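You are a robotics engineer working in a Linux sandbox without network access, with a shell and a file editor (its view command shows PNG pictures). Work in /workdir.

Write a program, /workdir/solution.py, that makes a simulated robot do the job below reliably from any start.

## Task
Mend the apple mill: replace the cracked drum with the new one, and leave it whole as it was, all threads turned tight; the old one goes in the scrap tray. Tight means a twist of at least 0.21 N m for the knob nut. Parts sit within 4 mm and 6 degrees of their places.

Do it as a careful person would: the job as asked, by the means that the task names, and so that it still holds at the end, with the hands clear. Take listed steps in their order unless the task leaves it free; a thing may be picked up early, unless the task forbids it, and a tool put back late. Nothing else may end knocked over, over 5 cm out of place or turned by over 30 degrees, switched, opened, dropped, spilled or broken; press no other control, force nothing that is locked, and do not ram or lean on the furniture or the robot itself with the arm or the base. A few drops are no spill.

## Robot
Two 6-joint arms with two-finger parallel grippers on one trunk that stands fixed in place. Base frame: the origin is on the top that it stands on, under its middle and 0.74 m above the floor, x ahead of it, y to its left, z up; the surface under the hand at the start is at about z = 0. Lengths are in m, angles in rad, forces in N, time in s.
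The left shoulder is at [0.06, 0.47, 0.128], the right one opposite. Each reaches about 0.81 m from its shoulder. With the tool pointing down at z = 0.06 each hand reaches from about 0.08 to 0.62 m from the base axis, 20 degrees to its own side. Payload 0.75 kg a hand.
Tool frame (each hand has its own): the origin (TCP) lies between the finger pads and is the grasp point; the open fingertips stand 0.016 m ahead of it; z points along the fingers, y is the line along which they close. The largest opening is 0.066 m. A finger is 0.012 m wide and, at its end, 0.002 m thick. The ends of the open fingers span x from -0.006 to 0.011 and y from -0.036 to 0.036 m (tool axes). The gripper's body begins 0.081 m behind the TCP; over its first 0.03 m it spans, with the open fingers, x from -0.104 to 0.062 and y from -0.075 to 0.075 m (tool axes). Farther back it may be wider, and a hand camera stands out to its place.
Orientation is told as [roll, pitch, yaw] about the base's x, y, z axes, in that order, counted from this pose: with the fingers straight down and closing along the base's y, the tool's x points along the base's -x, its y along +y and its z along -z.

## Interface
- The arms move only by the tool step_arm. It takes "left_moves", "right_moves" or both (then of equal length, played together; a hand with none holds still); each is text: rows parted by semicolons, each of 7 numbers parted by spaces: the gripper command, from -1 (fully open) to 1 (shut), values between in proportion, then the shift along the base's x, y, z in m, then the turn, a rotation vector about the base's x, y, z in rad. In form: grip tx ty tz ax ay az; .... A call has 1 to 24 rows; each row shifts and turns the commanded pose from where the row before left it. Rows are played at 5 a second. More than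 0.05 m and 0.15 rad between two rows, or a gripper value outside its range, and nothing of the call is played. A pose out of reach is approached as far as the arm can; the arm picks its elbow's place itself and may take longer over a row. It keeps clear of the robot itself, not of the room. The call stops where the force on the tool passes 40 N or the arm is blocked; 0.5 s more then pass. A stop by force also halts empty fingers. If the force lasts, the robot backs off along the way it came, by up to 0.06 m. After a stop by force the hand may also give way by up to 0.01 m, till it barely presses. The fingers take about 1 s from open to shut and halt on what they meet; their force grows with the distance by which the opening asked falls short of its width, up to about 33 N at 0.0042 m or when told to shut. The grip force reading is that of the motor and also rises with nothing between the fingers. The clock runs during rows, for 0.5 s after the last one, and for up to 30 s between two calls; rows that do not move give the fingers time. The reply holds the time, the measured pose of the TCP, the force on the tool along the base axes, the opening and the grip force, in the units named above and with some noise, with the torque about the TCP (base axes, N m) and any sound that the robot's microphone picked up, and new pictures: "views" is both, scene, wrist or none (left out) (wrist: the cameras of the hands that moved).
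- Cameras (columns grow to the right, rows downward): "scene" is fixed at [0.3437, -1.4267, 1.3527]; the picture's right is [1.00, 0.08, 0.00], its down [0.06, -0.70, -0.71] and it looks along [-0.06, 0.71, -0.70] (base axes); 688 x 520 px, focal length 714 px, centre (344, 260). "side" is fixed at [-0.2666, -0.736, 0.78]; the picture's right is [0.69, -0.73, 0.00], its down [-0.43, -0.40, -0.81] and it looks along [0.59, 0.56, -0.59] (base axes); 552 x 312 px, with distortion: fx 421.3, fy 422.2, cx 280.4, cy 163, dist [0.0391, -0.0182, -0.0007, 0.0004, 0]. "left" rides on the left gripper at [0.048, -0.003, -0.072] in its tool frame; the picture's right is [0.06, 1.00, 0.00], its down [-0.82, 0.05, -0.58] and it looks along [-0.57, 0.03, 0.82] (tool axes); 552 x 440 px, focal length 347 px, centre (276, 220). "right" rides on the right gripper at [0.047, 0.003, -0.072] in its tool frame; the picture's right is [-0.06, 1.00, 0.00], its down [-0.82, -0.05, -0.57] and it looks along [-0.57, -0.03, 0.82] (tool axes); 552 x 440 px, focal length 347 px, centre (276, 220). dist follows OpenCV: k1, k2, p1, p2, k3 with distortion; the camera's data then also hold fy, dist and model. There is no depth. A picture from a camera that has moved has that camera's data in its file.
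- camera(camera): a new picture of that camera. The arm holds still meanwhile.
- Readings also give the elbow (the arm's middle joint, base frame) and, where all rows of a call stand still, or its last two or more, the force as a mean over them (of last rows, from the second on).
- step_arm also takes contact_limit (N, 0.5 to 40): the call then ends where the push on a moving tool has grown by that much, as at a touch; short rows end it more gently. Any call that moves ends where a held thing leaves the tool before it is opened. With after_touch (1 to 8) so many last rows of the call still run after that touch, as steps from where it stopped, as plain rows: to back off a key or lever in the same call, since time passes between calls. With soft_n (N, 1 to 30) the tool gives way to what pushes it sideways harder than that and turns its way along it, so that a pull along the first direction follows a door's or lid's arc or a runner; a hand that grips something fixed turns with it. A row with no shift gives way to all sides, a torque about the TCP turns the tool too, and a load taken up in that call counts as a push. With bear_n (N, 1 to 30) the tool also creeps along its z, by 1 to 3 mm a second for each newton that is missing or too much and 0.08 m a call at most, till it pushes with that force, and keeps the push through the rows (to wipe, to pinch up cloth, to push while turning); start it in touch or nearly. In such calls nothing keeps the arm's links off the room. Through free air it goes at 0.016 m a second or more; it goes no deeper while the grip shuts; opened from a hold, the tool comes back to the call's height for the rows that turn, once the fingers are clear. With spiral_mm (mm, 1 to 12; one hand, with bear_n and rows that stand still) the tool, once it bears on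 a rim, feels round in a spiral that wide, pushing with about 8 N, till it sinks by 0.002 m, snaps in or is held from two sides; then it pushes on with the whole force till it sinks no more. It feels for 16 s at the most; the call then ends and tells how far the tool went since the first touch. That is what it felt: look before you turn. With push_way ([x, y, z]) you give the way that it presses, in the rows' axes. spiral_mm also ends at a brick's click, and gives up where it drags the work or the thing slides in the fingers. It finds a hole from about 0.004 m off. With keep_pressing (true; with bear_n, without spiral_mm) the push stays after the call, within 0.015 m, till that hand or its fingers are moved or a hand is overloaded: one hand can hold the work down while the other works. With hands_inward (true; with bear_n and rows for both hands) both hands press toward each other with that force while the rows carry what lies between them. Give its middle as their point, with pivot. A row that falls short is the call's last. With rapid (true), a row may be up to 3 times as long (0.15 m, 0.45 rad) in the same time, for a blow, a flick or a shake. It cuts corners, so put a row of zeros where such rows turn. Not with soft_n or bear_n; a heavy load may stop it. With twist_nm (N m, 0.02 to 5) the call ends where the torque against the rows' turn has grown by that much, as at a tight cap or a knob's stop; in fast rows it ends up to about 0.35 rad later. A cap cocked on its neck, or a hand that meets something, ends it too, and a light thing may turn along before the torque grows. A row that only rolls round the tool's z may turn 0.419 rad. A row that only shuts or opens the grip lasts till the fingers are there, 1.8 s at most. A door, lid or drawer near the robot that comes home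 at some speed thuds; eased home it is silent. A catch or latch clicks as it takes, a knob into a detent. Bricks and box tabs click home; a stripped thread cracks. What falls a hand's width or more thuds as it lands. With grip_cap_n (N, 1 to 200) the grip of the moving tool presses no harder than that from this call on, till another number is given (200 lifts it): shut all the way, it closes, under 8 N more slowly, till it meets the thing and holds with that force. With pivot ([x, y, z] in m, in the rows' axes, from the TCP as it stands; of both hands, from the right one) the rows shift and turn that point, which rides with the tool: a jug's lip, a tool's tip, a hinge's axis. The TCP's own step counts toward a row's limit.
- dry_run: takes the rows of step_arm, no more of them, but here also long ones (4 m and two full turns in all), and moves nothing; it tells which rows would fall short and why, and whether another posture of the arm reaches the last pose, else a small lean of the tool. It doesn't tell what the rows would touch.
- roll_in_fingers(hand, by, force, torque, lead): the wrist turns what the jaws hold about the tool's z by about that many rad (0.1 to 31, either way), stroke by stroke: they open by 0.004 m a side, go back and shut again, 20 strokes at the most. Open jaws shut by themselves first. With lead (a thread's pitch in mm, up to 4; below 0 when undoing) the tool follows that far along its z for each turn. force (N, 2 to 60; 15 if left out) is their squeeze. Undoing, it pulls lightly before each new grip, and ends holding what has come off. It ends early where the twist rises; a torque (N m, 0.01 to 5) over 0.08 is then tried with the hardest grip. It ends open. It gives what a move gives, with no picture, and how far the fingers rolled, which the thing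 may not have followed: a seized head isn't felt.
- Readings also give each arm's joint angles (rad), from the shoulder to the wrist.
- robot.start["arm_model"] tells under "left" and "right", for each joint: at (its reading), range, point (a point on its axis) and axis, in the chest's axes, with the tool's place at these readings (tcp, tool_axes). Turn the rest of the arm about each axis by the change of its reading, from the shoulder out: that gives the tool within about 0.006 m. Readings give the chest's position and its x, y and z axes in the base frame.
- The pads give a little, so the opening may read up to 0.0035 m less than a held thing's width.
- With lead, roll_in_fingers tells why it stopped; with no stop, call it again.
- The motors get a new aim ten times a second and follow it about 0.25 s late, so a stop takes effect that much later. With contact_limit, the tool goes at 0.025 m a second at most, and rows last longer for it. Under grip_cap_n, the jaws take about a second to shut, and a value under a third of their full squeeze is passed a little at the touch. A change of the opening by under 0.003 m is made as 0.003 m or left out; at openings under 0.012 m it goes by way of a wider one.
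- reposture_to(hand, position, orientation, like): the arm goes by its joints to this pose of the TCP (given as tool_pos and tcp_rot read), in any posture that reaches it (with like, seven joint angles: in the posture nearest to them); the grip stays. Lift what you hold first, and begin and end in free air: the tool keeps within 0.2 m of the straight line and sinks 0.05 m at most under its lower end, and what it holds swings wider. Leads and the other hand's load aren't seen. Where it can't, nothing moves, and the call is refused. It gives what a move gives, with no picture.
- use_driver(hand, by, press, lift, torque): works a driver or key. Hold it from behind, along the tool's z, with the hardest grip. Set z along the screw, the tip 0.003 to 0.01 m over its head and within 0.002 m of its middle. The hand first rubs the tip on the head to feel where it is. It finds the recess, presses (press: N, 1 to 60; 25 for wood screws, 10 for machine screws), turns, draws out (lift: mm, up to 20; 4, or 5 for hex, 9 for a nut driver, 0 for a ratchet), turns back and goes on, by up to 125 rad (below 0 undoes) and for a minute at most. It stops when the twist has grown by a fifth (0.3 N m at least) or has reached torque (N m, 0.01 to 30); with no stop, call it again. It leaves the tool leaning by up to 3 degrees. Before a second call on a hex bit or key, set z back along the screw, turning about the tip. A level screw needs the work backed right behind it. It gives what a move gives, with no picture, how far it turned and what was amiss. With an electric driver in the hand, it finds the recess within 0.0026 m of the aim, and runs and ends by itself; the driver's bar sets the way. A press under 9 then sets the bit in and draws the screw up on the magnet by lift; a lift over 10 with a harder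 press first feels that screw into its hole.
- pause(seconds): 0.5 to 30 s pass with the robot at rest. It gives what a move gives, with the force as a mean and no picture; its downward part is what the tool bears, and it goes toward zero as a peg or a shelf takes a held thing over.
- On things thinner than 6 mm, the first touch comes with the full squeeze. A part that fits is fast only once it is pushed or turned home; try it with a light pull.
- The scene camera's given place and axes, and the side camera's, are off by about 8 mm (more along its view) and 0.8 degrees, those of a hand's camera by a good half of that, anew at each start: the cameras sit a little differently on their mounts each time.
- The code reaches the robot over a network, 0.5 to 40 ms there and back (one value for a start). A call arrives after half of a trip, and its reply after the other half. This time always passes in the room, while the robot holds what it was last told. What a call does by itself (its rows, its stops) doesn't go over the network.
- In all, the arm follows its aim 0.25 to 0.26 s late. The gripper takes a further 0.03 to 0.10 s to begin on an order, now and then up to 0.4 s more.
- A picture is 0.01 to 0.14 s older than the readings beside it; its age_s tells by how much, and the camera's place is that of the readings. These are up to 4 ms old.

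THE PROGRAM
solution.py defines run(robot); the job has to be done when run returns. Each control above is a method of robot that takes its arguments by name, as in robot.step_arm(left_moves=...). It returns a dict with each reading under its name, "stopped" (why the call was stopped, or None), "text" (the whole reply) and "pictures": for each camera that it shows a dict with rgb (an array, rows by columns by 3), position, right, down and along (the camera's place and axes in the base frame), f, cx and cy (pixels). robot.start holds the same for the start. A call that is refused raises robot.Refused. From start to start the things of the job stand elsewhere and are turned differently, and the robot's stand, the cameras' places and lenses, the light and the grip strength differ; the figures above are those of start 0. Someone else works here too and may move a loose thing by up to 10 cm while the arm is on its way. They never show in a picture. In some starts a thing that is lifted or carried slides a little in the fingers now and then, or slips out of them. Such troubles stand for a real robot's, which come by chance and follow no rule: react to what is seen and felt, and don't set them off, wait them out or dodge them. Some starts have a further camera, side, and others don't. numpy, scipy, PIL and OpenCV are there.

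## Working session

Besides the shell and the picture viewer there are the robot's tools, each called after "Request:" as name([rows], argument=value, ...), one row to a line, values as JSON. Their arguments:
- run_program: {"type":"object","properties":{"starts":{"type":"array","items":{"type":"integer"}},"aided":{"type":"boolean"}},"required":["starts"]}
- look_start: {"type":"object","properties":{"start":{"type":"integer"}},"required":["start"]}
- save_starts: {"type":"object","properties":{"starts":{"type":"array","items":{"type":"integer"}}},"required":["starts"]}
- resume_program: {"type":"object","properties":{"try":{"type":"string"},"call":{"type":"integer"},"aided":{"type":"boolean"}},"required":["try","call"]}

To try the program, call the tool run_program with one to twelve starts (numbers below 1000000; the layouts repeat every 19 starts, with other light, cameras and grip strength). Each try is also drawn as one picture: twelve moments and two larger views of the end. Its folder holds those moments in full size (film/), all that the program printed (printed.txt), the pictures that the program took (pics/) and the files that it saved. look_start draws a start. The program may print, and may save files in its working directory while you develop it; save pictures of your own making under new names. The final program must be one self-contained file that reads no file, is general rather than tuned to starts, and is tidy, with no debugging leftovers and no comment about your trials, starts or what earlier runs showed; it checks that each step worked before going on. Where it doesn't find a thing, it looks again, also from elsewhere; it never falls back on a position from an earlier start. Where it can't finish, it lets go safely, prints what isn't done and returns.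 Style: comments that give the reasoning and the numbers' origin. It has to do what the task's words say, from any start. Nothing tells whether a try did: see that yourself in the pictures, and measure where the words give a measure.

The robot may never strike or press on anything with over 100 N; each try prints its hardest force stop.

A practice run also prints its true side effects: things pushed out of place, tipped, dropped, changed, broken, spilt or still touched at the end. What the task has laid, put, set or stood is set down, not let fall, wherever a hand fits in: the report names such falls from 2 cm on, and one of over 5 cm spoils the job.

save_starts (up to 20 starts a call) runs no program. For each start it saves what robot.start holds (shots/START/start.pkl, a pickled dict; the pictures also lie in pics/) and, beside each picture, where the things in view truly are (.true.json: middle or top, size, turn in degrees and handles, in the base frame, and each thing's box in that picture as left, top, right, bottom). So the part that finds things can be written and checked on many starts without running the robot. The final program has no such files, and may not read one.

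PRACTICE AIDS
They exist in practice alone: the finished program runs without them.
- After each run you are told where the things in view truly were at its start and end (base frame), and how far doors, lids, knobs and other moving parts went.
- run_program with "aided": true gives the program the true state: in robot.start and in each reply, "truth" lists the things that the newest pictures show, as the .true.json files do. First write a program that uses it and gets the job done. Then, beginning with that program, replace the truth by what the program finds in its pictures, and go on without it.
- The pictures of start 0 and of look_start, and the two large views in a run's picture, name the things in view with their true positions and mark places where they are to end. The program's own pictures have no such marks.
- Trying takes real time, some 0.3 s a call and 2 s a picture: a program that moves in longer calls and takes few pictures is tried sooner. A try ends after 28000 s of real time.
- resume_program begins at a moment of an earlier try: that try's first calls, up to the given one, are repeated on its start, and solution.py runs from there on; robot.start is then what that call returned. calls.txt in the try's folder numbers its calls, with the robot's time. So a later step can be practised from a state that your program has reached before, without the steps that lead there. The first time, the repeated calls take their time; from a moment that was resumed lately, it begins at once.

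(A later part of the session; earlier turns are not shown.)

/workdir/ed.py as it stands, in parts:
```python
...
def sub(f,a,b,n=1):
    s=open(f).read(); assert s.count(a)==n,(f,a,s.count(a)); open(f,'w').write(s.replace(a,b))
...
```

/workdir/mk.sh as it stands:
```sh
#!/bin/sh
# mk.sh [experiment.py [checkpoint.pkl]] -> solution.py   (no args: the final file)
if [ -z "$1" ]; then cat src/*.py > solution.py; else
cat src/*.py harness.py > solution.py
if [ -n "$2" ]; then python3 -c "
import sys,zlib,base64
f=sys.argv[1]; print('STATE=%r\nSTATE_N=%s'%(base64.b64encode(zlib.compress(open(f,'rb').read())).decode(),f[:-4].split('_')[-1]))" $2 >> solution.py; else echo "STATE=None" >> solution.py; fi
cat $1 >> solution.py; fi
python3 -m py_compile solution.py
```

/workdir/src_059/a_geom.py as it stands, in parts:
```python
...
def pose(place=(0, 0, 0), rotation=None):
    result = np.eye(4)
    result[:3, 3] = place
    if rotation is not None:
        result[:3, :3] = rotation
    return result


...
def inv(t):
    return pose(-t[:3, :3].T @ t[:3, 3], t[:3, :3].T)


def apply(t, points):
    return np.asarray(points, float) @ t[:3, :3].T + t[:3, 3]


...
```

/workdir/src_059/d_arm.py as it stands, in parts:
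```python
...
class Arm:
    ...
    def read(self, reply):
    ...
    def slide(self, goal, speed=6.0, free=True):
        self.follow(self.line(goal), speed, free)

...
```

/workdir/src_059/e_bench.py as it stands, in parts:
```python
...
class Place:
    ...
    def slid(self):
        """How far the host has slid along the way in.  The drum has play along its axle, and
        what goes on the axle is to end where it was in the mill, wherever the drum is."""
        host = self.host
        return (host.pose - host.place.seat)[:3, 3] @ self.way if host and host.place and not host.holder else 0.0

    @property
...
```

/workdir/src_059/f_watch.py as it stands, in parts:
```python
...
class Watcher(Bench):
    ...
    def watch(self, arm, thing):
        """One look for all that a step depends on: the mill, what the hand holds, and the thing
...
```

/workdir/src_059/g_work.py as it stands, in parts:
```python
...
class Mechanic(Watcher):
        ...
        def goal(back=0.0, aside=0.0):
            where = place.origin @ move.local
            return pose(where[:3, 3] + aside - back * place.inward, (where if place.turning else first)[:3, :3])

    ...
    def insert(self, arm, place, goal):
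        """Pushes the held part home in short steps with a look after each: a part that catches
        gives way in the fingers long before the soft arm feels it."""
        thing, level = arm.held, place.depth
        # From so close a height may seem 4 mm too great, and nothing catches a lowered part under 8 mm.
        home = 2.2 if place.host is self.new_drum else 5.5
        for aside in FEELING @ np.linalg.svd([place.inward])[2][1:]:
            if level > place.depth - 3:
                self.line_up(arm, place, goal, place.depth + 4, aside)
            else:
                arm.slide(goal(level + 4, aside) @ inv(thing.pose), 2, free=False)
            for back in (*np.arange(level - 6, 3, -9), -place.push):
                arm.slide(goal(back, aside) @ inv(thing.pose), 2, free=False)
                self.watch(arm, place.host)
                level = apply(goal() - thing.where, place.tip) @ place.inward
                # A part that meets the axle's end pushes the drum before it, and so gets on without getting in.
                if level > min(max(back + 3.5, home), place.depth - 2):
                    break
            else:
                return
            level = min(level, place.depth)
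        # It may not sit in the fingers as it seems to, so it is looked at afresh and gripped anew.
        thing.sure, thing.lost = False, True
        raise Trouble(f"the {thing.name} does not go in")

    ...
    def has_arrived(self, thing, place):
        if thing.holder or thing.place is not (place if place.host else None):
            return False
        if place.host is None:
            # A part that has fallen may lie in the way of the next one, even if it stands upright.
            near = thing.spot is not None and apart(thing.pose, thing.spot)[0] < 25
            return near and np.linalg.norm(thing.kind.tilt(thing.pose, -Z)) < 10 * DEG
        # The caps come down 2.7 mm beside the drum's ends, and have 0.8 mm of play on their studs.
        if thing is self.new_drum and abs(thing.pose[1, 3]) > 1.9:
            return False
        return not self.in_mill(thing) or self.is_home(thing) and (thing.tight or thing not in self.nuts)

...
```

```bash
cd /workdir && cat c3.py | head -40; for s in 72 78 80 81 83 84; do echo "== $s"; awk '/STEP 12/{f=1} /STEP 13/{f=0} f' runs/055_start$s/log.txt | grep -v "went\|mill [lr] ok\|CHECKP" | tail -12 | cut -c1-150; done
```

```text
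import sys,glob,pickle,re
from lib import *
# for every cap insertion: true level and estimated level at each look
for run in sorted(glob.glob('runs/0*')):
    if not any(k in run for k in sys.argv[1:]): continue
    try: L=open(run+'/log.txt').read().split('\n')
    except: continue
    st={int(m.group(2)):int(m.group(1)) for l in L if (m:=re.match(r'(\d+) STEP (\d+)',l))}
    for k in (9,10):
        if k not in st: continue
        out=[];ex=[]
        for f in sorted(glob.glob(f'{run}/view_*.pkl')):
            n=int(f.split('view_')[1][:4])
            if not st[k]<n<=st.get(k+1,9999): continue
            d=pickle.load(open(f,'rb')); fits=[x for x in d['fits'] if x['shape']=='CAP']
            if not fits or not d['truth']: continue
            p=fits[-1]['pose']; ts=[t for t in d['truth'] if t['name']=='bearing cap']
            c=apply(p,CAP.middle)
            if np.hypot(c[0],abs(c[1])-58)>8 or c[2]>160 or not ts: continue
            t=min(ts,key=lambda t:np.linalg.norm(np.array(t['centre'])*1000-d['m']-c)); tc=np.array(t['centre'])*1000-d['m']
            out.append('%d%s'%(tc[2]-104,'' if abs(c[2]-tc[2])<1.5 else '(%+.0f)'%(c[2]-tc[2]))); ex.append(c-tc)
        if out: print(run[5:],k,'err',np.round(np.mean(ex,0),1),' '.join(out)[:210])
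== 72
615   held handwheel ok 0.77/124 0.77  d [-0.0 0.0 0.0 0.0 0.0 -0.0] err [0.9 -0.5 -0.5] y-1.0 t90 
615   see new drum ok 0.66/101 0.00  d [-0.1 -0.2 0.2 0.0 -0.1 -0.0] err [-0.4 -0.3 0.4] y-90.0 t11 
616   push miss [0.0 -1.1 -1.1 -0.3 -0.0 0.0] F [-2.9 -5.1 -2.4]
617   held handwheel ok 0.77/122 0.77  d [-0.0 -0.0 -0.1 0.0 0.1 0.0] err [0.7 -0.4 -0.4] y-3.0 t89 
617   see new drum ok 0.67/129 0.00  d [-0.0 0.1 0.1 -0.0 0.3 -0.0] err [-0.4 -0.2 0.5] y-90.0 t11 
618   push miss [0.3 0.4 -0.5 -0.2 -0.3 -0.2] F [-4.0 -6.0 -4.4]
619   held handwheel ok 0.77/124 0.76  d [0.0 0.0 -0.1 -0.0 0.0 -0.0] err [0.1 0.3 -0.9] y-4.0 t89 
619   see new drum ok 0.73/178 0.00  d [-0.0 0.4 -0.2 0.0 -0.1 -0.1] err [0.5 0.2 0.3] y-90.0 t11 
620   push miss [0.4 -0.2 -0.3 -0.2 -0.1 -0.4] F [-3.4 -6.3 -4.5]
621   held handwheel ok 0.74/113 0.77  d [0.4 -0.0 -1.0 0.7 -0.1 0.5] err [-0.4 0.1 0.2] y-4.0 t89 
621   see new drum ok 0.72/197 0.00  d [-0.0 0.4 0.1 -0.0 0.1 0.0] err [0.5 -0.4 0.3] y-90.0 t11 
626   see handwheel ok 0.77/152 0.77  d [0.0 0.5 -1.0 1.3 0.4 0.4] err [-0.3 -0.4 0.9] y0.0 t90 
== 78
668   held handwheel ok 0.87/148 0.86  d [-0.0 -0.0 0.0 0.0 0.0 0.0] err [0.1 0.1 0.4] y-1.0 t90 
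668   see new drum ok 0.66/45 0.00  d [0.1 -0.1 0.2 -0.0 0.3 -0.0] err [0.2 -1.1 0.2] y-90.0 t169 
669   push miss [0.4 0.7 -0.2 -0.2 -0.0 -0.2] F [-3.3 -6.1 -4.7]
670   held handwheel ok 0.88/146 0.88  d [-0.0 0.0 -0.0 -0.0 0.1 -0.0] err [0.1 -0.6 0.2] y-1.0 t90 
670   see new drum ok 0.59/63 0.00  d [0.0 0.1 -0.1 -0.0 -0.4 -0.1] err [0.2 -1.0 0.1] y-90.0 t169 
671   push miss [0.2 -0.3 -0.3 -0.1 -0.0 -0.1] F [-3.2 -6.5 -1.4]
672   held handwheel ok 0.86/146 0.87  d [0.0 0.0 -0.0 -0.0 -0.0 0.0] err [-0.5 -0.0 -0.4] y-1.0 t90 
672   see new drum ok 0.61/71 0.00  d [0.2 0.2 -0.1 0.1 -0.1 0.0] err [0.4 -0.9 -0.0] y-90.0 t169 
673   push miss [0.4 -1.0 -0.4 0.0 -0.0 -0.3] F [-3.8 -7.8 -3.2]
674   held handwheel ok 0.86/146 0.76  d [0.6 -0.1 -0.6 0.1 -1.0 -0.0] err [0.2 -0.3 0.0] y0.0 t90 
674   see new drum ok 0.60/89 0.00  d [0.0 0.1 -0.0 0.0 0.2 -0.1] err [0.4 -0.8 -0.1] y-90.0 t169 
679   see handwheel ok 0.79/153 0.80  d [-1.0 0.1 -0.5 -0.2 0.9 0.3] err [-0.7 -0.3 0.6] y0.0 t90 
== 80
710   see new drum ok 0.65/127 0.00  d [0.2 0.2 0.0 0.0 -0.1 -0.0] err [0.2 0.4 -0.1] y-90.0 t11 
716   held handwheel ok 0.86/118 0.85  d [0.0 0.1 0.0 -0.1 -0.0 -0.0] err [-1.4 0.1 0.9] y1.0 t90 
716   see new drum ok 0.66/127 0.00  d [-0.2 -0.1 0.1 0.0 0.1 0.2] err [0.1 0.3 -0.0] y-90.0 t11 
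722   held handwheel ok 0.87/119 0.87  d [-0.0 0.1 0.0 -0.1 0.0 -0.0] err [-1.2 -0.1 1.6] y0.0 t90 
722   see new drum ok 0.71/132 0.00  d [0.2 -0.0 0.1 -0.1 -0.2 -0.0] err [0.2 0.2 0.1] y-90.0 t11 
723   push miss [-0.7 0.2 -0.3 -0.2 0.1 0.3] F [-4.1 -4.7 -2.0]
724   held handwheel ok 0.85/118 0.85  d [-0.0 0.0 -0.0 -0.0 0.1 -0.0] err [-0.6 -0.1 1.0] y0.0 t90 
724   see new drum ok 0.70/178 0.00  d [0.2 -0.3 0.3 0.3 -0.4 -0.1] err [0.4 -0.0 0.3] y-90.0 t11 
725   push miss [0.1 -0.4 -0.4 -0.1 0.0 -0.0] F [-3.6 -5.7 -1.5]
726   held handwheel ok 0.80/112 0.82  d [0.3 0.1 -0.3 -0.0 -0.4 -0.0] err [-1.2 -0.5 0.9] y2.0 t90 
726   see new drum ok 0.66/195 0.00  d [0.0 0.0 -0.3 0.1 0.4 -0.1] err [0.3 0.0 -0.0] y-90.0 t11 
731   see handwheel ok 0.81/161 0.81  d [0.8 0.5 -1.3 -0.4 -0.3 0.1] err [-0.4 -0.0 -0.2] y0.0 t90 
== 81
598   held handwheel ok 0.84/152 0.84  d [0.0 0.0 -0.0 -0.0 0.0 -0.0] err [0.3 0.1 0.8] y179.0 t90 
598   see new drum ok 0.68/104 0.00  d [0.1 -0.1 0.2 0.0 0.1 -0.0] err [0.3 0.0 0.2] y-90.0 t11 
599   push miss [-0.7 -0.4 1.1 -0.2 -0.1 0.2] F [6.7 -12.8 -0.6]
600   held handwheel ok 0.84/151 0.85  d [-0.0 -0.0 0.0 -0.0 -0.0 0.0] err [0.0 -0.4 1.4] y180.0 t90 
600   see new drum ok 0.69/127 0.00  d [-0.1 0.4 -0.3 -0.1 0.0 -0.1] err [0.2 0.4 -0.0] y-90.0 t12 
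601   push miss [-0.5 -1.8 0.5 0.0 -0.2 0.5] F [5.7 -12.6 -1.6]
602   held handwheel ok 0.83/151 0.84  d [-0.0 -0.0 -0.0 0.0 0.1 -0.0] err [-0.3 -0.2 0.8] y180.0 t90 
602   see new drum ok 0.70/146 0.00  d [-0.2 0.0 -0.1 0.1 -0.1 -0.2] err [-0.0 0.4 -0.1] y-90.0 t11 
603   push miss [-0.2 -1.7 0.1 -0.2 -0.0 0.2] F [6.5 -10.9 0.6]
604   held handwheel ok 0.81/147 0.81  d [-0.0 -0.0 0.0 0.0 -0.1 0.0] err [-0.2 -0.3 1.0] y180.0 t90 
604   see new drum ok 0.71/154 0.00  d [-0.2 0.2 -0.1 -0.0 0.1 0.2] err [-0.2 0.6 -0.2] y-90.0 t11 
609   see handwheel ok 0.85/156 0.83  d [0.0 0.3 -0.1 0.3 0.3 -0.0] err [-0.2 0.0 0.9] y180.0 t90 
== 83
593   held handwheel ok 0.86/137 0.86  d [0.0 0.0 -0.0 -0.0 0.0 -0.0] err [-0.0 0.2 0.8] y176.0 t91 
593   see new drum ok 0.59/37 0.00  d [0.1 0.0 0.1 0.0 0.1 0.0] err [0.7 0.6 -0.3] y-90.0 t96 
594   push miss [-1.3 -0.4 0.5 0.0 0.3 -0.2] F [-2.2 -5.5 -4.5]
595   held handwheel ok 0.86/138 0.86  d [0.0 0.0 -0.0 0.0 -0.0 0.0] err [0.5 0.4 -0.5] y175.0 t91 
595   see new drum ok 0.57/51 0.00  d [-0.4 -0.0 -0.1 0.0 -0.0 -0.1] err [0.2 0.6 -0.5] y-90.0 t97 
596   push miss [0.8 -0.8 0.5 0.1 0.1 0.1] F [-1.9 -7.7 -4.3]
597   held handwheel ok 0.85/137 0.86  d [0.0 0.0 -0.0 0.0 0.0 0.0] err [0.5 0.4 0.0] y175.0 t91 
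597   see new drum ok 0.65/77 0.00  d [0.1 -0.1 0.2 -0.0 0.8 -0.0] err [0.3 0.4 -0.3] y-90.0 t97 
598   push miss [-0.9 -0.7 0.0 0.0 0.2 0.1] F [-2.2 -7.8 -3.8]
599   held handwheel ok 0.84/137 0.84  d [0.0 0.0 -0.1 0.0 0.0 -0.0] err [0.0 0.1 -0.4] y177.0 t90 
599   see new drum ok 0.66/96 0.00  d [-0.3 0.1 -0.3 -0.0 1.0 -0.0] err [-0.0 0.5 -0.5] y-90.0 t98 
604   see handwheel ok 0.86/149 0.86  d [0.4 0.1 -0.5 0.0 3.2 0.3] err [-0.5 0.2 0.1] y180.0 t90 
== 84
596   held handwheel ok 0.85/140 0.87  d [0.1 0.0 -0.0 -0.0 -0.2 0.0] err [-0.4 0.7 1.1] y57.0 t90 
596   see new drum ok 0.61/86 0.00  d [0.0 -0.1 0.2 0.0 0.1 0.0] err [-0.6 0.7 -0.1] y-90.0 t2 
597   push miss [0.5 -1.1 0.1 -0.1 0.0 0.1] F [-4.1 -5.7 -1.7]
598   held handwheel ok 0.86/139 0.86  d [0.0 -0.0 0.0 0.0 0.0 0.0] err [-0.3 0.5 1.5] y38.0 t90 
598   see new drum ok 0.67/108 0.00  d [-0.3 -0.1 0.3 0.0 -2.1 0.2] err [-0.8 -0.4 0.2] y-90.0 t0 
599   push miss [1.1 -0.8 0.0 -0.3 0.1 0.1] F [-4.0 -5.6 -1.9]
600   held handwheel ok 0.85/142 0.85  d [0.1 0.0 -0.1 -0.0 -0.2 -0.0] err [1.0 0.4 0.5] y1.0 t90 
600   see new drum ok 0.63/119 0.00  d [0.0 0.2 -0.3 0.2 -2.7 0.2] err [-0.8 -0.2 -0.1] y-90.0 t3 
601   push miss [0.9 -0.3 0.6 -0.1 0.0 -0.0] F [4.9 5.0 0.9]
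602   held handwheel ok 0.84/138 0.85  d [-0.2 0.0 0.0 -0.0 0.5 0.0] err [0.2 0.3 1.2] y3.0 t90 
602   see new drum ok 0.63/136 0.00  d [0.8 0.1 -0.1 -0.0 -3.0 -0.3] err [-0.1 -0.1 -0.2] y-90.0 t5 
607   see handwheel ok 0.85/144 0.88  d [-0.8 -0.1 -0.1 -0.0 -1.9 0.2] err [0.4 0.1 1.2] y0.0 t90 
```

```bash
cd /workdir && sed -n 1,325p src/d_arm.py
```

```text
# ------------------------------------------------------------------ the arms

UPPER_ARM, ELBOW_OFFSET, FOREARM, WRIST = 300.0, 59.55, 300.0, 199.7   # from the arm model
JOINT_LIMITS = np.array([(-3.0, 3.0), (-1.75, 1.18), (0.32, 3.05), (-3.0, 3.0), (0.2, 2.15), (-3.0, 3.0)])
# The elbow reads 0.2 when the arm is straight; the robot follows well only from 13 degrees more.
# Folded farther than the other limit, the arm brings the hand against its own foot.
LEAST_BEND, MOST_BEND = 0.42, 2.6
# Fitted to slow moves both ways, in rad: how far each joint sags behind its aim for each
# metre of the lever that the arm's weight has on it, and how far the aim must lead before
# friction lets it move, without load and for each metre of that lever.
SAG = np.array([0, 55.0, 36.0, 70.0, 30.0, 0]) / 1000
DRAG = np.array([2.0, 4.7, 2.0, 2.7, 2.9, 2.4]) / 1000
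DRAG_BY_LOAD = np.array([0, 28.0, 13.0, 0, 30.0, 0]) / 1000
WIDEST = 66.0
# The doubt about an arm before it has looked: where its base stands in the mill's frame,
# the zero of each joint, and the camera's seat on the hand.
ARM_DOUBT = np.r_[[20.0] * 3, 1 * DEG, 1 * DEG, 4 * DEG, [3 * DEG] * 6, [7.0] * 3, [0.4 * DEG] * 3]
# What those terms leave unexplained at the tool.
ARM_SCATTER = spread(0.7, 0.25)


class Trouble(Exception):
    """A step that did not work."""


class Stopped(Trouble):
    """A move that the robot ended early."""


def slopes(function, x, step=1e-5):
    """The matrix that tells how a pose changes with the numbers it depends on."""
    here = function(x)
    return np.array([change_to(function(x + step * e), here) / step for e in np.eye(len(x))]).T


def finger_shadow(view, tool, opening):
    """The pixels that the hand's own fingers cover."""
    mask = np.zeros(view.blind.shape, np.uint8)
    for finger, border in zip(fingers(opening).solids, (-999, 999)):
        corners = view.project(apply(tool, finger.corners))[0]
        tip, inner_tip, outer, inner = corners[[2, 0, 6, 4]]
        # Behind the tapered part each finger has a square heel.
        heel = tip + 1.45 * (outer - tip)
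        edge = [corners[1], tip, heel, heel + (border, 0), (heel[0] + border, 999), inner_tip + 4 * (inner - inner_tip), inner_tip]
        cv2.fillPoly(mask, [np.int32(np.round(edge))], 1)
    return cv2.dilate(mask, np.ones((7, 7), np.uint8)) > 0


class Arm:
    """One arm.  Its readings are off by degrees, so it learns its own errors from what
    its camera sees, and is always told where the tool is truly to go."""

    def __init__(self, robot, name):
        self.robot, self.name = robot, name
        self.side = 1 if name == "left" else -1
        self.shoulder = (np.array(robot.start["arm_model"][name]["point"][1]) + robot.start["chest position"]) * 1000
        self.grip, self.held = -1.0, None
        self.read(robot.start)
        self.aim, self.bias = self.q, np.zeros(6)
        view = View(robot.start["pictures"][name])
        self.first_mount, self.tint = inv(self.forward(self.q)) @ view.camera, view.table_tint()
        self.mount_mark, self.finger_edges = None, 0
        self.begin(SAME)

    def begin(self, base):
        """Forgets what it has learnt, and takes the robot to stand at about this pose."""
        self.first_base, self.local, self.marks = base, SAME, []
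        self.errors, self.errors_cov = np.zeros(18), np.diag(ARM_DOUBT ** 2)

    # -- kinematics

    def forward(self, q):
        """The tool's pose in the robot's own reckoning."""
        about_z = -self.side * Z
        upper = turn(about_z * q[0]) @ turn(Y * q[1])
        fore = upper @ turn(Y * q[2])
        hand = fore @ turn(about_z * q[3]) @ turn(Y * q[4]) @ turn(about_z * q[5])
        return pose(self.shoulder + upper @ (ELBOW_OFFSET, 0, UPPER_ARM) + fore[:, 2] * FOREARM + hand[:, 2] * WRIST, hand)

    def links(self, q):
        """The places of the elbow and the wrist, and the joints' axes."""
        about_z = -self.side * Z
        upper = turn(about_z * q[0]) @ turn(Y * q[1])
        fore = upper @ turn(Y * q[2])
        bent = fore @ turn(about_z * q[3]) @ turn(Y * q[4])
        elbow = self.shoulder + upper @ (ELBOW_OFFSET, 0, UPPER_ARM)
        return elbow, elbow + fore[:, 2] * FOREARM, np.array([about_z, upper[:, 1], upper[:, 1], fore @ about_z, bent[:, 1], bent[:, 2]])

    def inverse(self, tool):
        """Elbow-up joint angles for a pose; past full reach the arm is just stretched."""
        wrist = tool[:3, 3] - WRIST * tool[:3, 2] - self.shoulder
        upper, span = np.hypot(UPPER_ARM, ELBOW_OFFSET), np.linalg.norm(wrist)
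        bend = np.arccos(np.clip((span ** 2 - upper ** 2 - FOREARM ** 2) / (2 * upper * FOREARM), -1, 1))
        kink, heading = np.arctan2(ELBOW_OFFSET, UPPER_ARM), np.arctan2(wrist[1], wrist[0])
        lift = np.arccos(wrist[2] / span) - np.arctan2(FOREARM * np.sin(bend), upper + FOREARM * np.cos(bend)) - kink
        hand = (turn(Z * heading) @ turn(Y * (lift + bend + kink))).T @ tool[:3, :3]
        roll = -self.side * np.arctan2(hand[2, 1], -hand[2, 0])
        return np.array([-self.side * heading, lift, bend + kink, -self.side * np.arctan2(hand[1, 2], hand[0, 2]),
                         np.arccos(np.clip(hand[2, 2], -1, 1)), roll])

    @property
    def base(self):
        return self.local @ nudged(self.first_base, self.errors[:6])

    @property
    def mount(self):
        return nudged(self.first_mount, self.errors[12:])

    @property
    def tool(self):
        return self.tool_at(self.q)

    def tool_at(self, q):
        return self.base @ self.forward(q + self.errors[6:12])

    def joints_for(self, tool):
        return wrapped(self.inverse(inv(self.base) @ tool) - self.errors[6:12])

    @staticmethod
    def allowed(q):
        return bool(((q > JOINT_LIMITS[:, 0]) & (q < JOINT_LIMITS[:, 1])).all())

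    def effort(self, tool):
        """How awkward a pose is: nothing with the elbow well bent, the tool upright and the
        wrist far from its stops; infinite out of reach."""
        if tool[2, 2] > -0.3:
            return np.inf
        q = self.joints_for(tool)
        if not self.allowed(q) or not LEAST_BEND < q[2] < MOST_BEND or abs(q[5]) > 2.9:
            return np.inf
        awkward = ((1.2 - q[2]) / 0.35, (q[2] - 2.3) / 0.3, np.arccos(min(-tool[2, 2], 1)) / (25 * DEG),
                   (abs(q[3]) - 1.4) / 0.3, (0.6 - q[4]) / 0.12, (abs(q[5]) - 2.4) / 0.4)
        return float((np.maximum(awkward, 0) ** 2).sum())

    def within_reach(self, tool):
        """The pose, leaning outward or inward as far as it takes to reach it.  It leans about what the
        hand holds, so that this stays where it was meant to be."""
        pivot = (tool @ self.held.pose if self.held else tool)[:3, 3]
        across = unit(np.cross(pivot - apply(self.base, self.shoulder), Z))
        for lean in sorted(range(-20, 50), key=abs):
            leaning = pivoted(tool, pivot, across * lean * DEG)
            q = self.joints_for(leaning)
            if q[2] > LEAST_BEND + 0.08 and JOINT_LIMITS[4, 0] + 0.05 < q[4] < JOINT_LIMITS[4, 1] - 0.05:
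                break
        return leaning

    # -- learning its errors

    def camera_for(self, q, errors):
        return nudged(self.first_base, errors[:6]) @ self.forward(q + errors[6:12]) @ nudged(self.first_mount, errors[12:])

    def place_camera(self, view):
        """Gives one of its views the camera's pose, and the doubt about it, as known by now."""
        tool = self.tool_at(view.joints)
        by_errors = slopes(lambda errors: self.camera_for(view.joints, errors), self.errors)
        view.camera = tool @ self.mount
        view.doubt = by_errors @ self.errors_cov @ by_errors.T + carried(ARM_SCATTER, tool, view.camera)

    def look(self):
        self.play([self.aim], views="wrist")
        view = View(self.reply["pictures"][self.name], self.tint)
        view.joints = self.q
        self.place_camera(view)
        view.blind = finger_shadow(view, self.tool, self.opening)
        return view

    def seat_camera(self):
        """The fingers show in every picture, which tells how the camera sits on the hand.  Its given place may
        be 20 mm off along its view, and from so wrong a depth only one finger comes to fit.  So the fit
        begins at several depths, and the one that has matched the most edge in any picture holds."""
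        view = View(self.reply["pictures"][self.name], self.tint)
        view.camera, view.doubt = self.first_mount, spread(4, 0.4)
        for depth in range(-24, 25, 8):
            seen = locate(view, fingers(self.opening), pose(depth * self.first_mount[:3, 2]), view.doubt_at(SAME))
            if seen.count > self.finger_edges:
                self.finger_edges, (cov, found) = seen.count, seen.alone()
                cov = carried(cov + spread(0.2, 0.4), SAME, self.first_mount)
                self.mount_mark = inv(found) @ self.first_mount, np.linalg.inv(np.linalg.cholesky(cov))
        self.fit()

    def learn(self, view, seen):
        """Takes in a sighting of the mill, which truly stands at the origin."""
        seen_cov, found = seen.alone()
        scatter = carried(ARM_SCATTER, self.tool_at(view.joints), SAME)
        # Sightings from one posture err alike, so a new one takes the place of its nearest.
        gaps = [np.linalg.norm(q - view.joints) for q, _, _ in self.marks]
        if gaps and (min(gaps) < 0.04 or len(gaps) >= 30):
            del self.marks[np.argmin(gaps)]
        self.marks.append((view.joints, inv(view.camera) @ found, np.linalg.inv(np.linalg.cholesky(seen_cov + scatter))))
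        self.fit()
        # The rest of the misfit belongs to this posture, and holds for moves near it.
        rest = change_to(SAME, self.camera_for(view.joints, self.errors) @ self.marks[-1][1])
        self.local = nudged(SAME, scatter @ np.linalg.solve(seen_cov + scatter, rest))
        self.place_camera(view)

    def fit(self):
        def misfits(errors):
            rows = [errors / ARM_DOUBT]
            if self.mount_mark:
                rows.append(self.mount_mark[1] @ change_to(nudged(self.first_mount, errors[12:]), self.mount_mark[0]))
            for q, mill, scale in self.marks:
                row = scale @ change_to(self.camera_for(q, errors) @ mill, SAME)
                # A sighting that is far out counts less.
                rows.append(row / (1 + row @ row / 25) ** 0.25)
            return np.concatenate(rows)

        result = least_squares(misfits, self.errors, x_scale=ARM_DOUBT, max_nfev=12 if len(self.marks) < 6 else 3)
        self.errors, self.errors_cov = result.x, np.linalg.inv(result.jac.T @ result.jac)

    # -- moving

    def read(self, reply):
        def get(key):
            return np.array(reply[f"{self.name}_{key}"])
        # The tool's pose is read more finely than the joints are, so it refines them.
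        told = pose(get("tool_pos") * 1000, Rotation.from_euler("xyz", get("tcp_rot")).as_matrix() @ DOWN)
        q = np.delete(get("joint angles"), 2)
        fine = np.repeat([1 / 0.05, 1 / 0.0005], 3)
        rows = slopes(self.forward, q) * fine[:, None]
        self.q = q + np.linalg.solve(rows.T @ rows + np.eye(6) / 0.001 ** 2, rows.T @ (fine * change_to(told, self.forward(q))))
        self.opening, self.squeeze = float(get("opening")) * 1000, float(get("finger_force"))
        self.force, self.torque, self.reply = get("ft_force"), get("wrist_torque"), reply

    def call(self, method, **arguments):
        try:
            reply = getattr(self.robot, method)(**arguments)
        except self.robot.Refused as refusal:
            raise Trouble(f"{method} was refused: {refusal}") from None
        self.read(reply)
        return reply

    def anchor(self):
        """Rows count from the commanded pose, which is not told at the start; this sets it."""
        self.aim, self.bias = self.q + self.friction(self.q)[0] - self.bias, np.zeros(6)
        aim = self.forward(self.aim)
        self.call("reposture_to", hand=self.name, position=list(aim[:3, 3] / 1000),
                  orientation=list(Rotation.from_matrix(aim[:3, :3] @ DOWN).as_euler("xyz")),
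                  like=list(np.insert(self.q, 2, 0)))

    def play(self, aims, **options):
        """Sends a row for each set of joint aims."""
        for first in range(0, len(aims), 24):
            rows = []
            for aim in aims[first:first + 24]:
                change = change_to(self.forward(aim), self.forward(self.aim))
                rows.append(" ".join(f"{v:.7f}" for v in (self.grip, *change[:3] / 1000, *change[3:])))
                self.aim = aim
            reply = self.call("step_arm", **{f"{self.name}_moves": "; ".join(rows)}, **options)
            stopped = reply["stopped"] or ("out of reach" if "out of reach" in reply["text"] else None)
            if stopped:
                # A stop moves the commanded pose to the measured one, from which the arm would sag.
                self.anchor()
            if self.has_dropped():
                raise Trouble(f"the {self.held.name} has slipped out of the fingers")
            if stopped:
                raise Stopped(f"the {self.name} arm stopped: {stopped}")

    def has_dropped(self):
        return self.held and self.opening < 0.5 * self.held.grasp.width

    def friction(self, q):
        """The middle and the half width of the band in which each joint's aim may lead it
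        without moving it."""
        elbow, wrist, axes = self.links(q)
        hand = wrist + 110 * axes[5]
        arms = [0 * X, (elbow + hand) / 2 - self.shoulder, hand - elbow, hand - wrist, hand - wrist, 0 * X]
        lever_arm = (np.cross(arms, -Z) * axes).sum(1) / 1000
        return self.bias - SAG * lever_arm, DRAG + DRAG_BY_LOAD * abs(lever_arm)

    def follow(self, path, speed, free=True, **options):
        """Runs through joint angles at `speed` mm a row, each joint's aim leading it by
        what friction takes, so that the tool keeps to the path."""
        if self.allowed(self.q) and not self.allowed(path[-1]):
            raise Trouble(f"the {self.name} arm does not reach so far")
        path = np.array([self.q, *path])
        tools = [self.forward(q) for q in path]
        steps = [change_to(b, a) for a, b in zip(tools, tools[1:])]
        travel = np.cumsum([0] + [max(np.linalg.norm(s[:3]), 230 * np.linalg.norm(s[3:]), 1e-6) for s in steps])
        # Fast moves begin and end gently.
        rows = int(np.ceil(travel[-1] / speed)) + (3 if speed > 8 else 0)
        pace = np.minimum(np.minimum(np.arange(rows) + 1, rows - np.arange(rows)), 3 if speed > 8 else 1)
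        marks = np.cumsum(pace) / pace.sum() * travel[-1]
        middle, band = self.friction(self.q)
        at, side, aims = self.q, np.clip((self.aim - middle - self.q) / band, -1, 1), []
        driven = np.zeros(6, bool)
        for q in np.array([np.interp(marks, travel, joint) for joint in path.T]).T:
            # The band is known to about 2 mrad, so it is not crossed for less than that.
            moves = (abs(q - at) > 0.0015) | ((q - at) * side > 0) & (abs(side) > 0.6)
            side, at, driven = np.where(moves, np.sign(q - at), side), np.where(moves, q, at), driven | moves
            middle, band = self.friction(q)
            aims.append(at + middle + side * band)
        self.play(aims, **options)
        if free:
            # The true command wanders off the one sent by some tenths of a mm a call.
            self.bias = self.bias + np.where(driven, 0.7, 0.3) * np.clip(at - self.q, -0.015, 0.015)

    def line(self, goal, start=None):
        """Joint angles along the straight way between two poses; the wrist rolls evenly."""
        start = self.tool if start is None else start
        change = np.r_[goal[:3, 3] - start[:3, 3], swing(start[:3, 2], goal[:3, 2])]
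        rolls = self.joints_for(start)[5], self.joints_for(goal)[5]
        steps = max(np.linalg.norm(change[:3]) / 6, np.linalg.norm(change[3:]) / 0.05, abs(rolls[1] - rolls[0]) / 0.1)
        return [np.r_[self.joints_for(nudged(start, change * share))[:5], np.interp(share, (0, 1), rolls)]
                for share in np.linspace(0, 1, 2 + int(steps))[1:]]

    def slide(self, goal, speed=6.0, free=True):
        self.follow(self.line(goal), speed, free)

    def settle(self, goal, way, within, point=(0, 0, 16), tries=5):
        """Brings a point of the tool to within so many mm of the line that runs through its goal
        along `way`.  A joint at rest sticks and then jumps, so each try backs off 4 mm
        and comes in moving."""
        for attempt in range(tries):
            miss = change_to(goal @ pose(point), self.tool @ pose(point))
            along = miss[:3] @ way
            near = np.linalg.norm(miss[:3] - along * way) < within and abs(along) < 1.5 and np.linalg.norm(miss[3:]) < 0.8 * DEG
            if near or attempt > 1 and along > 3:
                return
            self.follow([self.joints_for(shifted(goal, -4 * way)), self.joints_for(goal)], 2)

    def open_to(self, opening, **options):
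        self.grip = float(np.clip(1 - 2 * opening / WIDEST, -1, 1))
        self.play([self.aim], **options)
```

```bash
cd /workdir && ls runs/060_start66 | head -20; cat runs/060_start66/printed.txt | head -20; cat w1.py | head -30; cat pv.py | head -20; sed -n 385,420p runs/060_start66/calls.txt | cut -c1-200
```

```text
calls.txt
film
film.png
pics
printed.txt
solution.py
Trying again: the bearing cap does not come free.
The mill is mended, and the cracked drum lies in the scrap tray.
# w1.py RUN_start : pictures in which the hand's camera is near the wheel's seat, late in the run
import sys,glob,json,numpy as np
run=sys.argv[1]; my=float(sys.argv[3]); mx=float(sys.argv[2]); out=[]
for f in sorted(glob.glob(f'runs/{run}/pics/*.json'),key=lambda f:int(f.split('/')[-1].split('_')[0])):
    n=int(f.split('/')[-1].split('_')[0]); c=json.load(open(f)); p=np.array(c['position'])*1000-[mx,my,0]
    if n>450 and -145<p[1]<-70 and abs(p[0])<90 and p[2]<270: out.append('%d:%.0f,%.0f'%(n,p[1],p[2]))
print(run,' '.join(out))
# pv.py RUN_start COLS SCALE n,n,n -> v/a.png
import sys,glob,cv2,numpy as np
ims=[]
for n in sys.argv[4].split(','):
    f=glob.glob(f'runs/{sys.argv[1]}/pics/{int(n):03d}_*.png')[0]; im=cv2.imread(f); s=float(sys.argv[3]); im=cv2.resize(im,None,fx=s,fy=s,interpolation=cv2.INTER_AREA)
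    cv2.putText(im,f.split('/')[-1],(5,15),0,0.5,(0,255,0),1); ims.append(im)
c=int(sys.argv[2]); ims+=[0*ims[0]]*(-len(ims)%c)
cv2.imwrite('v/a.png',np.vstack([np.hstack(ims[i:i+c]) for i in range(0,len(ims),c)]))
385 717.7 s reposture_to
386 718.4 s step_arm
387 720.1 s step_arm
388 721.2 s step_arm
389 722.1 s step_arm
390 723.2 s step_arm
391 724.0 s step_arm
392 724.9 s step_arm
393 727.0 s step_arm
394 728.4 s step_arm
395 729.1 s step_arm
396 734.4 s step_arm
397 739.3 s step_arm
398 740.1 s reposture_to
399 743.5 s step_arm
400 746.4 s step_arm
401 747.2 s reposture_to
402 747.9 s step_arm
403 752.7 s step_arm
404 754.6 s step_arm
405 755.4 s reposture_to
406 756.1 s step_arm
407 757.6 s step_arm
408 759.5 s step_arm
409 760.3 s step_arm
410 762.6 s step_arm
411 764.1 s step_arm
412 765.4 s step_arm
413 767.4 s step_arm
414 768.7 s step_arm
415 770.5 s step_arm
416 772.9 s step_arm
417 774.0 s step_arm
418 776.8 s step_arm
419 781.8 s step_arm
420 784.9 s step_arm
```

```bash
cd /workdir && cat ed.py; cat mk24.py | cut -c1-300 | head -40; ls runs/055_start82/ck* | head -20; df -h /workdir | tail -1
```

```text
c,d,e,f,g=['src/'+x for x in ('c_parts.py','d_arm.py','e_bench.py','f_watch.py','g_work.py')]
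def sub(f,a,b,n=1):
    s=open(f).read(); assert s.count(a)==n,(f,a,s.count(a)); open(f,'w').write(s.replace(a,b))
def between(f,a,b,new):
    s=open(f).read(); i=s.index(a); j=s.index(b,i); open(f,'w').write(s[:i]+new+s[j:])
import glob,zlib,base64
S={}
for s,k in ((74,8),(85,9),(82,12)):
    f=glob.glob(f'runs/055_start{s}/ck_s{k:02d}_*.pkl')[0]; S[s]=(base64.b64encode(zlib.compress(open(f,'rb').read())).decode(),int(f[:-4].split('_')[-1]))
open('exp24.py','w').write('STATE,STATE_N=%r[START]\n'%S+'''
OFF=[3.0] if START==74 else []
_sd=Mechanic.set_down
def _set_down(b,arm,place,goal):
    if OFF and arm.held is b.new_drum:
        o=OFF.pop(); say('FORCED OFFSET',o); return _sd(b,arm,place,lambda back=0.,aside=0.:goal(back,aside+o*Y))
    return _sd(b,arm,place,goal)
Mechanic.set_down=_set_down
def run(robot): job(robot,lambda b,k,steps:k>={74:11,85:10,82:13}[START])
''')
runs/055_start82/ck_s00_55.pkl
runs/055_start82/ck_s01_131.pkl
runs/055_start82/ck_s02_210.pkl
runs/055_start82/ck_s03_239.pkl
runs/055_start82/ck_s04_268.pkl
runs/055_start82/ck_s05_297.pkl
runs/055_start82/ck_s06_331.pkl
runs/055_start82/ck_s07_364.pkl
runs/055_start82/ck_s08_400.pkl
runs/055_start82/ck_s09_434.pkl
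runs/055_start82/ck_s10_468.pkl
runs/055_start82/ck_s11_536.pkl
runs/055_start82/ck_s12_589.pkl
runs/055_start82/ck_s13_771.pkl
runs/055_start82/ck_s14_823.pkl
runs/055_start82/ck_s15_911.pkl
runs/055_start82/ck_s16_982.pkl
/dev/vda        252G  9.5G   72G  12% /
```

```bash
cd /workdir && ls runs/060_start66/pics | grep png | awk -F_ '$1>=370 && $1<=440' | tr '\n' ' '
```

```text
373_right.png 376_right.png 386_right.png 391_right.png 394_right.png 409_right.png 413_right.png 416_right.png 427_right.png 430_right.png 439_right.png 
```

```bash
cd /workdir && python3 pv.py 060_start66 3 0.9 376,386,391,394,409,413,416,427,430
```

```text
(no output)
```

View /workdir/v/a.png

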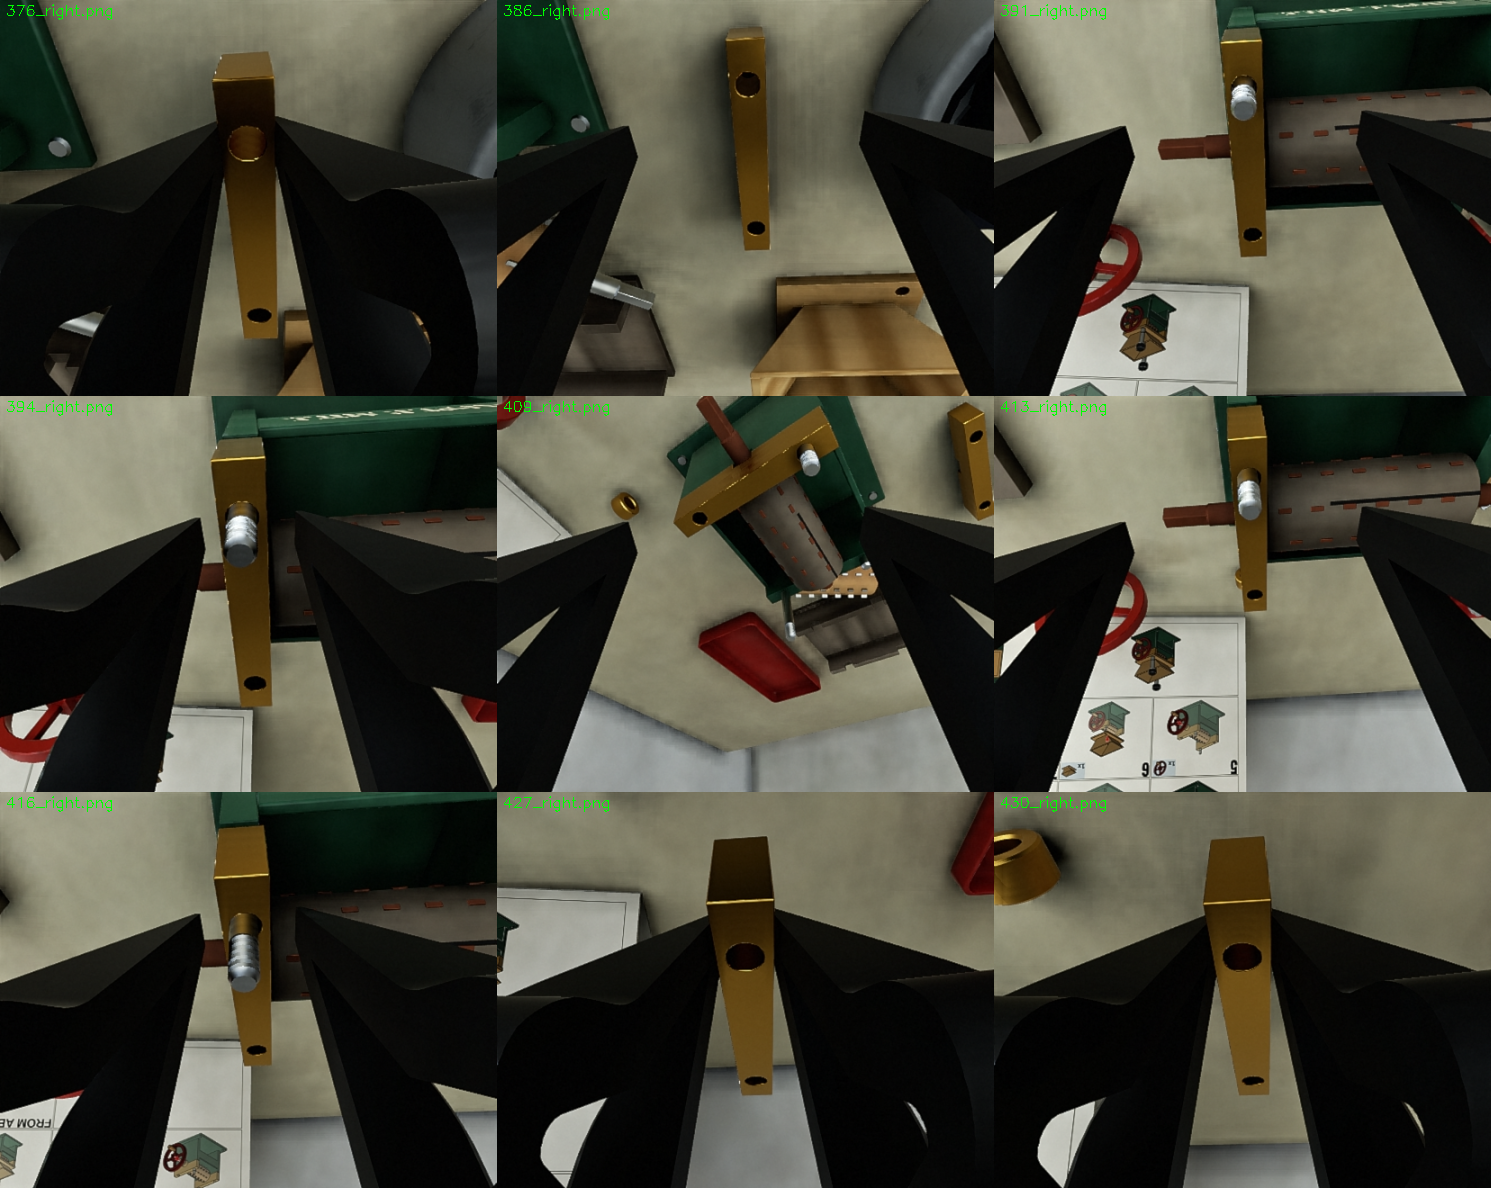

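```bash
cd /workdir && python3 - <<'EOF'
exec(open('ed.py').read())
sub(e,'''        """How far the host has slid along the way in.  The drum has play along its axle, and
        what goes on the axle is to end where it was in the mill, wherever the drum is."""
        host = self.host
        return (host.pose - host.place.seat)[:3, 3] @ self.way if host and host.place and not host.holder else 0.0
''','''        """How much of the host's slide along the way in is made up for.  The drum has 3.5 mm of play along
        its axle, so what goes on the axle ends halfway between its place on the drum and that in the mill."""
        host = self.host
        return (host.pose - host.place.seat)[:3, 3] @ self.way / 2 if host and host.place and not host.holder else 0.0
''')
sub(g,'''        thing, level = arm.held, place.depth
        # From so close a height may seem 4 mm too great, and nothing catches a lowered part under 8 mm.
        home = 2.2 if place.host is self.new_drum else 5.5
        for aside in''','''        thing, level, on_axle = arm.held, place.depth, place.host is self.new_drum
        # From so close a height may seem 4 mm too great, and nothing catches a lowered part under 8 mm.
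        home = 2.2 if on_axle else 5.5

        def level_after_push(back, aside):
            arm.slide(goal(back, aside) @ inv(thing.pose), 2, free=False)
            self.watch(arm, place.host)
            return apply(goal() - thing.where, place.tip) @ place.inward

        for aside in''')
sub(g,'''                arm.slide(goal(back, aside) @ inv(thing.pose), 2, free=False)
                self.watch(arm, place.host)
                level = apply(goal() - thing.where, place.tip) @ place.inward
                # A part that meets''','''                level = level_after_push(back, aside)
                if on_axle and back < 0 and 0.7 < level < 4:
                    # No weight takes it home here, so the soft hand is sent on by what it has stayed behind.
                    level = level_after_push(back - level, aside)
                # A part that meets''')
sub(g,'''        # The caps come down 2.7 mm beside the drum's ends, and have 0.8 mm of play on their studs.
        if thing is self.new_drum and abs(thing.pose[1, 3]) > 1.9:
''','''        # The caps come down 2.7 mm beside the drum's ends, and have 0.8 mm of play on their studs.
        # For the ring and the wheel, the drum's play may take up the other half of the task's 4 mm.
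        if thing in (self.new_drum, self.ring, self.wheel) and abs((thing.pose - place.seat)[1, 3]) > 1.9:
''')
EOF
grep -n "slid\b" src/*.py | head; ./mk.sh && python3 fake.py 0,3 1 0 0 2>&1 | tail -8 | cut -c1-200
```

```text
src/e_bench.py:22:    gripped: np.ndarray = None  # its pose in the tool's frame when it was taken, or last slid
src/e_bench.py:52:    def slid(self):
src/e_bench.py:60:        return self.length - self.slid
src/e_bench.py:64:        return SAME if self.host is None else self.host.pose @ pose(np.multiply(self.way, -self.slid))
0 1 DONE n=422 [] 41s
3 4 DONE n=419 [] 39s
```

```bash
cd /workdir && diff solution_059.py solution.py | head -80
```

```text
1236,1237c1236,1237
<         """How far the host has slid along the way in.  The drum has play along its axle, and
<         what goes on the axle is to end where it was in the mill, wherever the drum is."""
---
>         """How much of the host's slide along the way in is made up for.  The drum has 3.5 mm of play along
>         its axle, so what goes on the axle ends halfway between its place on the drum and that in the mill."""
1239c1239
<         return (host.pose - host.place.seat)[:3, 3] @ self.way if host and host.place and not host.holder else 0.0
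---
>         return (host.pose - host.place.seat)[:3, 3] @ self.way / 2 if host and host.place and not host.holder else 0.0
2049c2049
<         thing, level = arm.held, place.depth
---
>         thing, level, on_axle = arm.held, place.depth, place.host is self.new_drum
2051c2051,2057
<         home = 2.2 if place.host is self.new_drum else 5.5
---
>         home = 2.2 if on_axle else 5.5
> 
>         def level_after_push(back, aside):
>             arm.slide(goal(back, aside) @ inv(thing.pose), 2, free=False)
>             self.watch(arm, place.host)
>             return apply(goal() - thing.where, place.tip) @ place.inward
> 
2058,2060c2064,2067
<                 arm.slide(goal(back, aside) @ inv(thing.pose), 2, free=False)
<                 self.watch(arm, place.host)
<                 level = apply(goal() - thing.where, place.tip) @ place.inward
---
>                 level = level_after_push(back, aside)
>                 if on_axle and back < 0 and 0.7 < level < 4:
>                     # No weight takes it home here, so the soft hand is sent on by what it has stayed behind.
>                     level = level_after_push(back - level, aside)
2192c2199,2200
<         if thing is self.new_drum and abs(thing.pose[1, 3]) > 1.9:
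---
>         # For the ring and the wheel, the drum's play may take up the other half of the task's 4 mm.
>         if thing in (self.new_drum, self.ring, self.wheel) and abs((thing.pose - place.seat)[1, 3]) > 1.9:
```

```bash
cd /workdir && cp solution.py solution_061.py && rm -rf src_061 && cp -r src src_061 && free -m | head -2
```

```text
               total        used        free      shared  buff/cache   available
Mem:            3984         331        3697          13         160        3653
```

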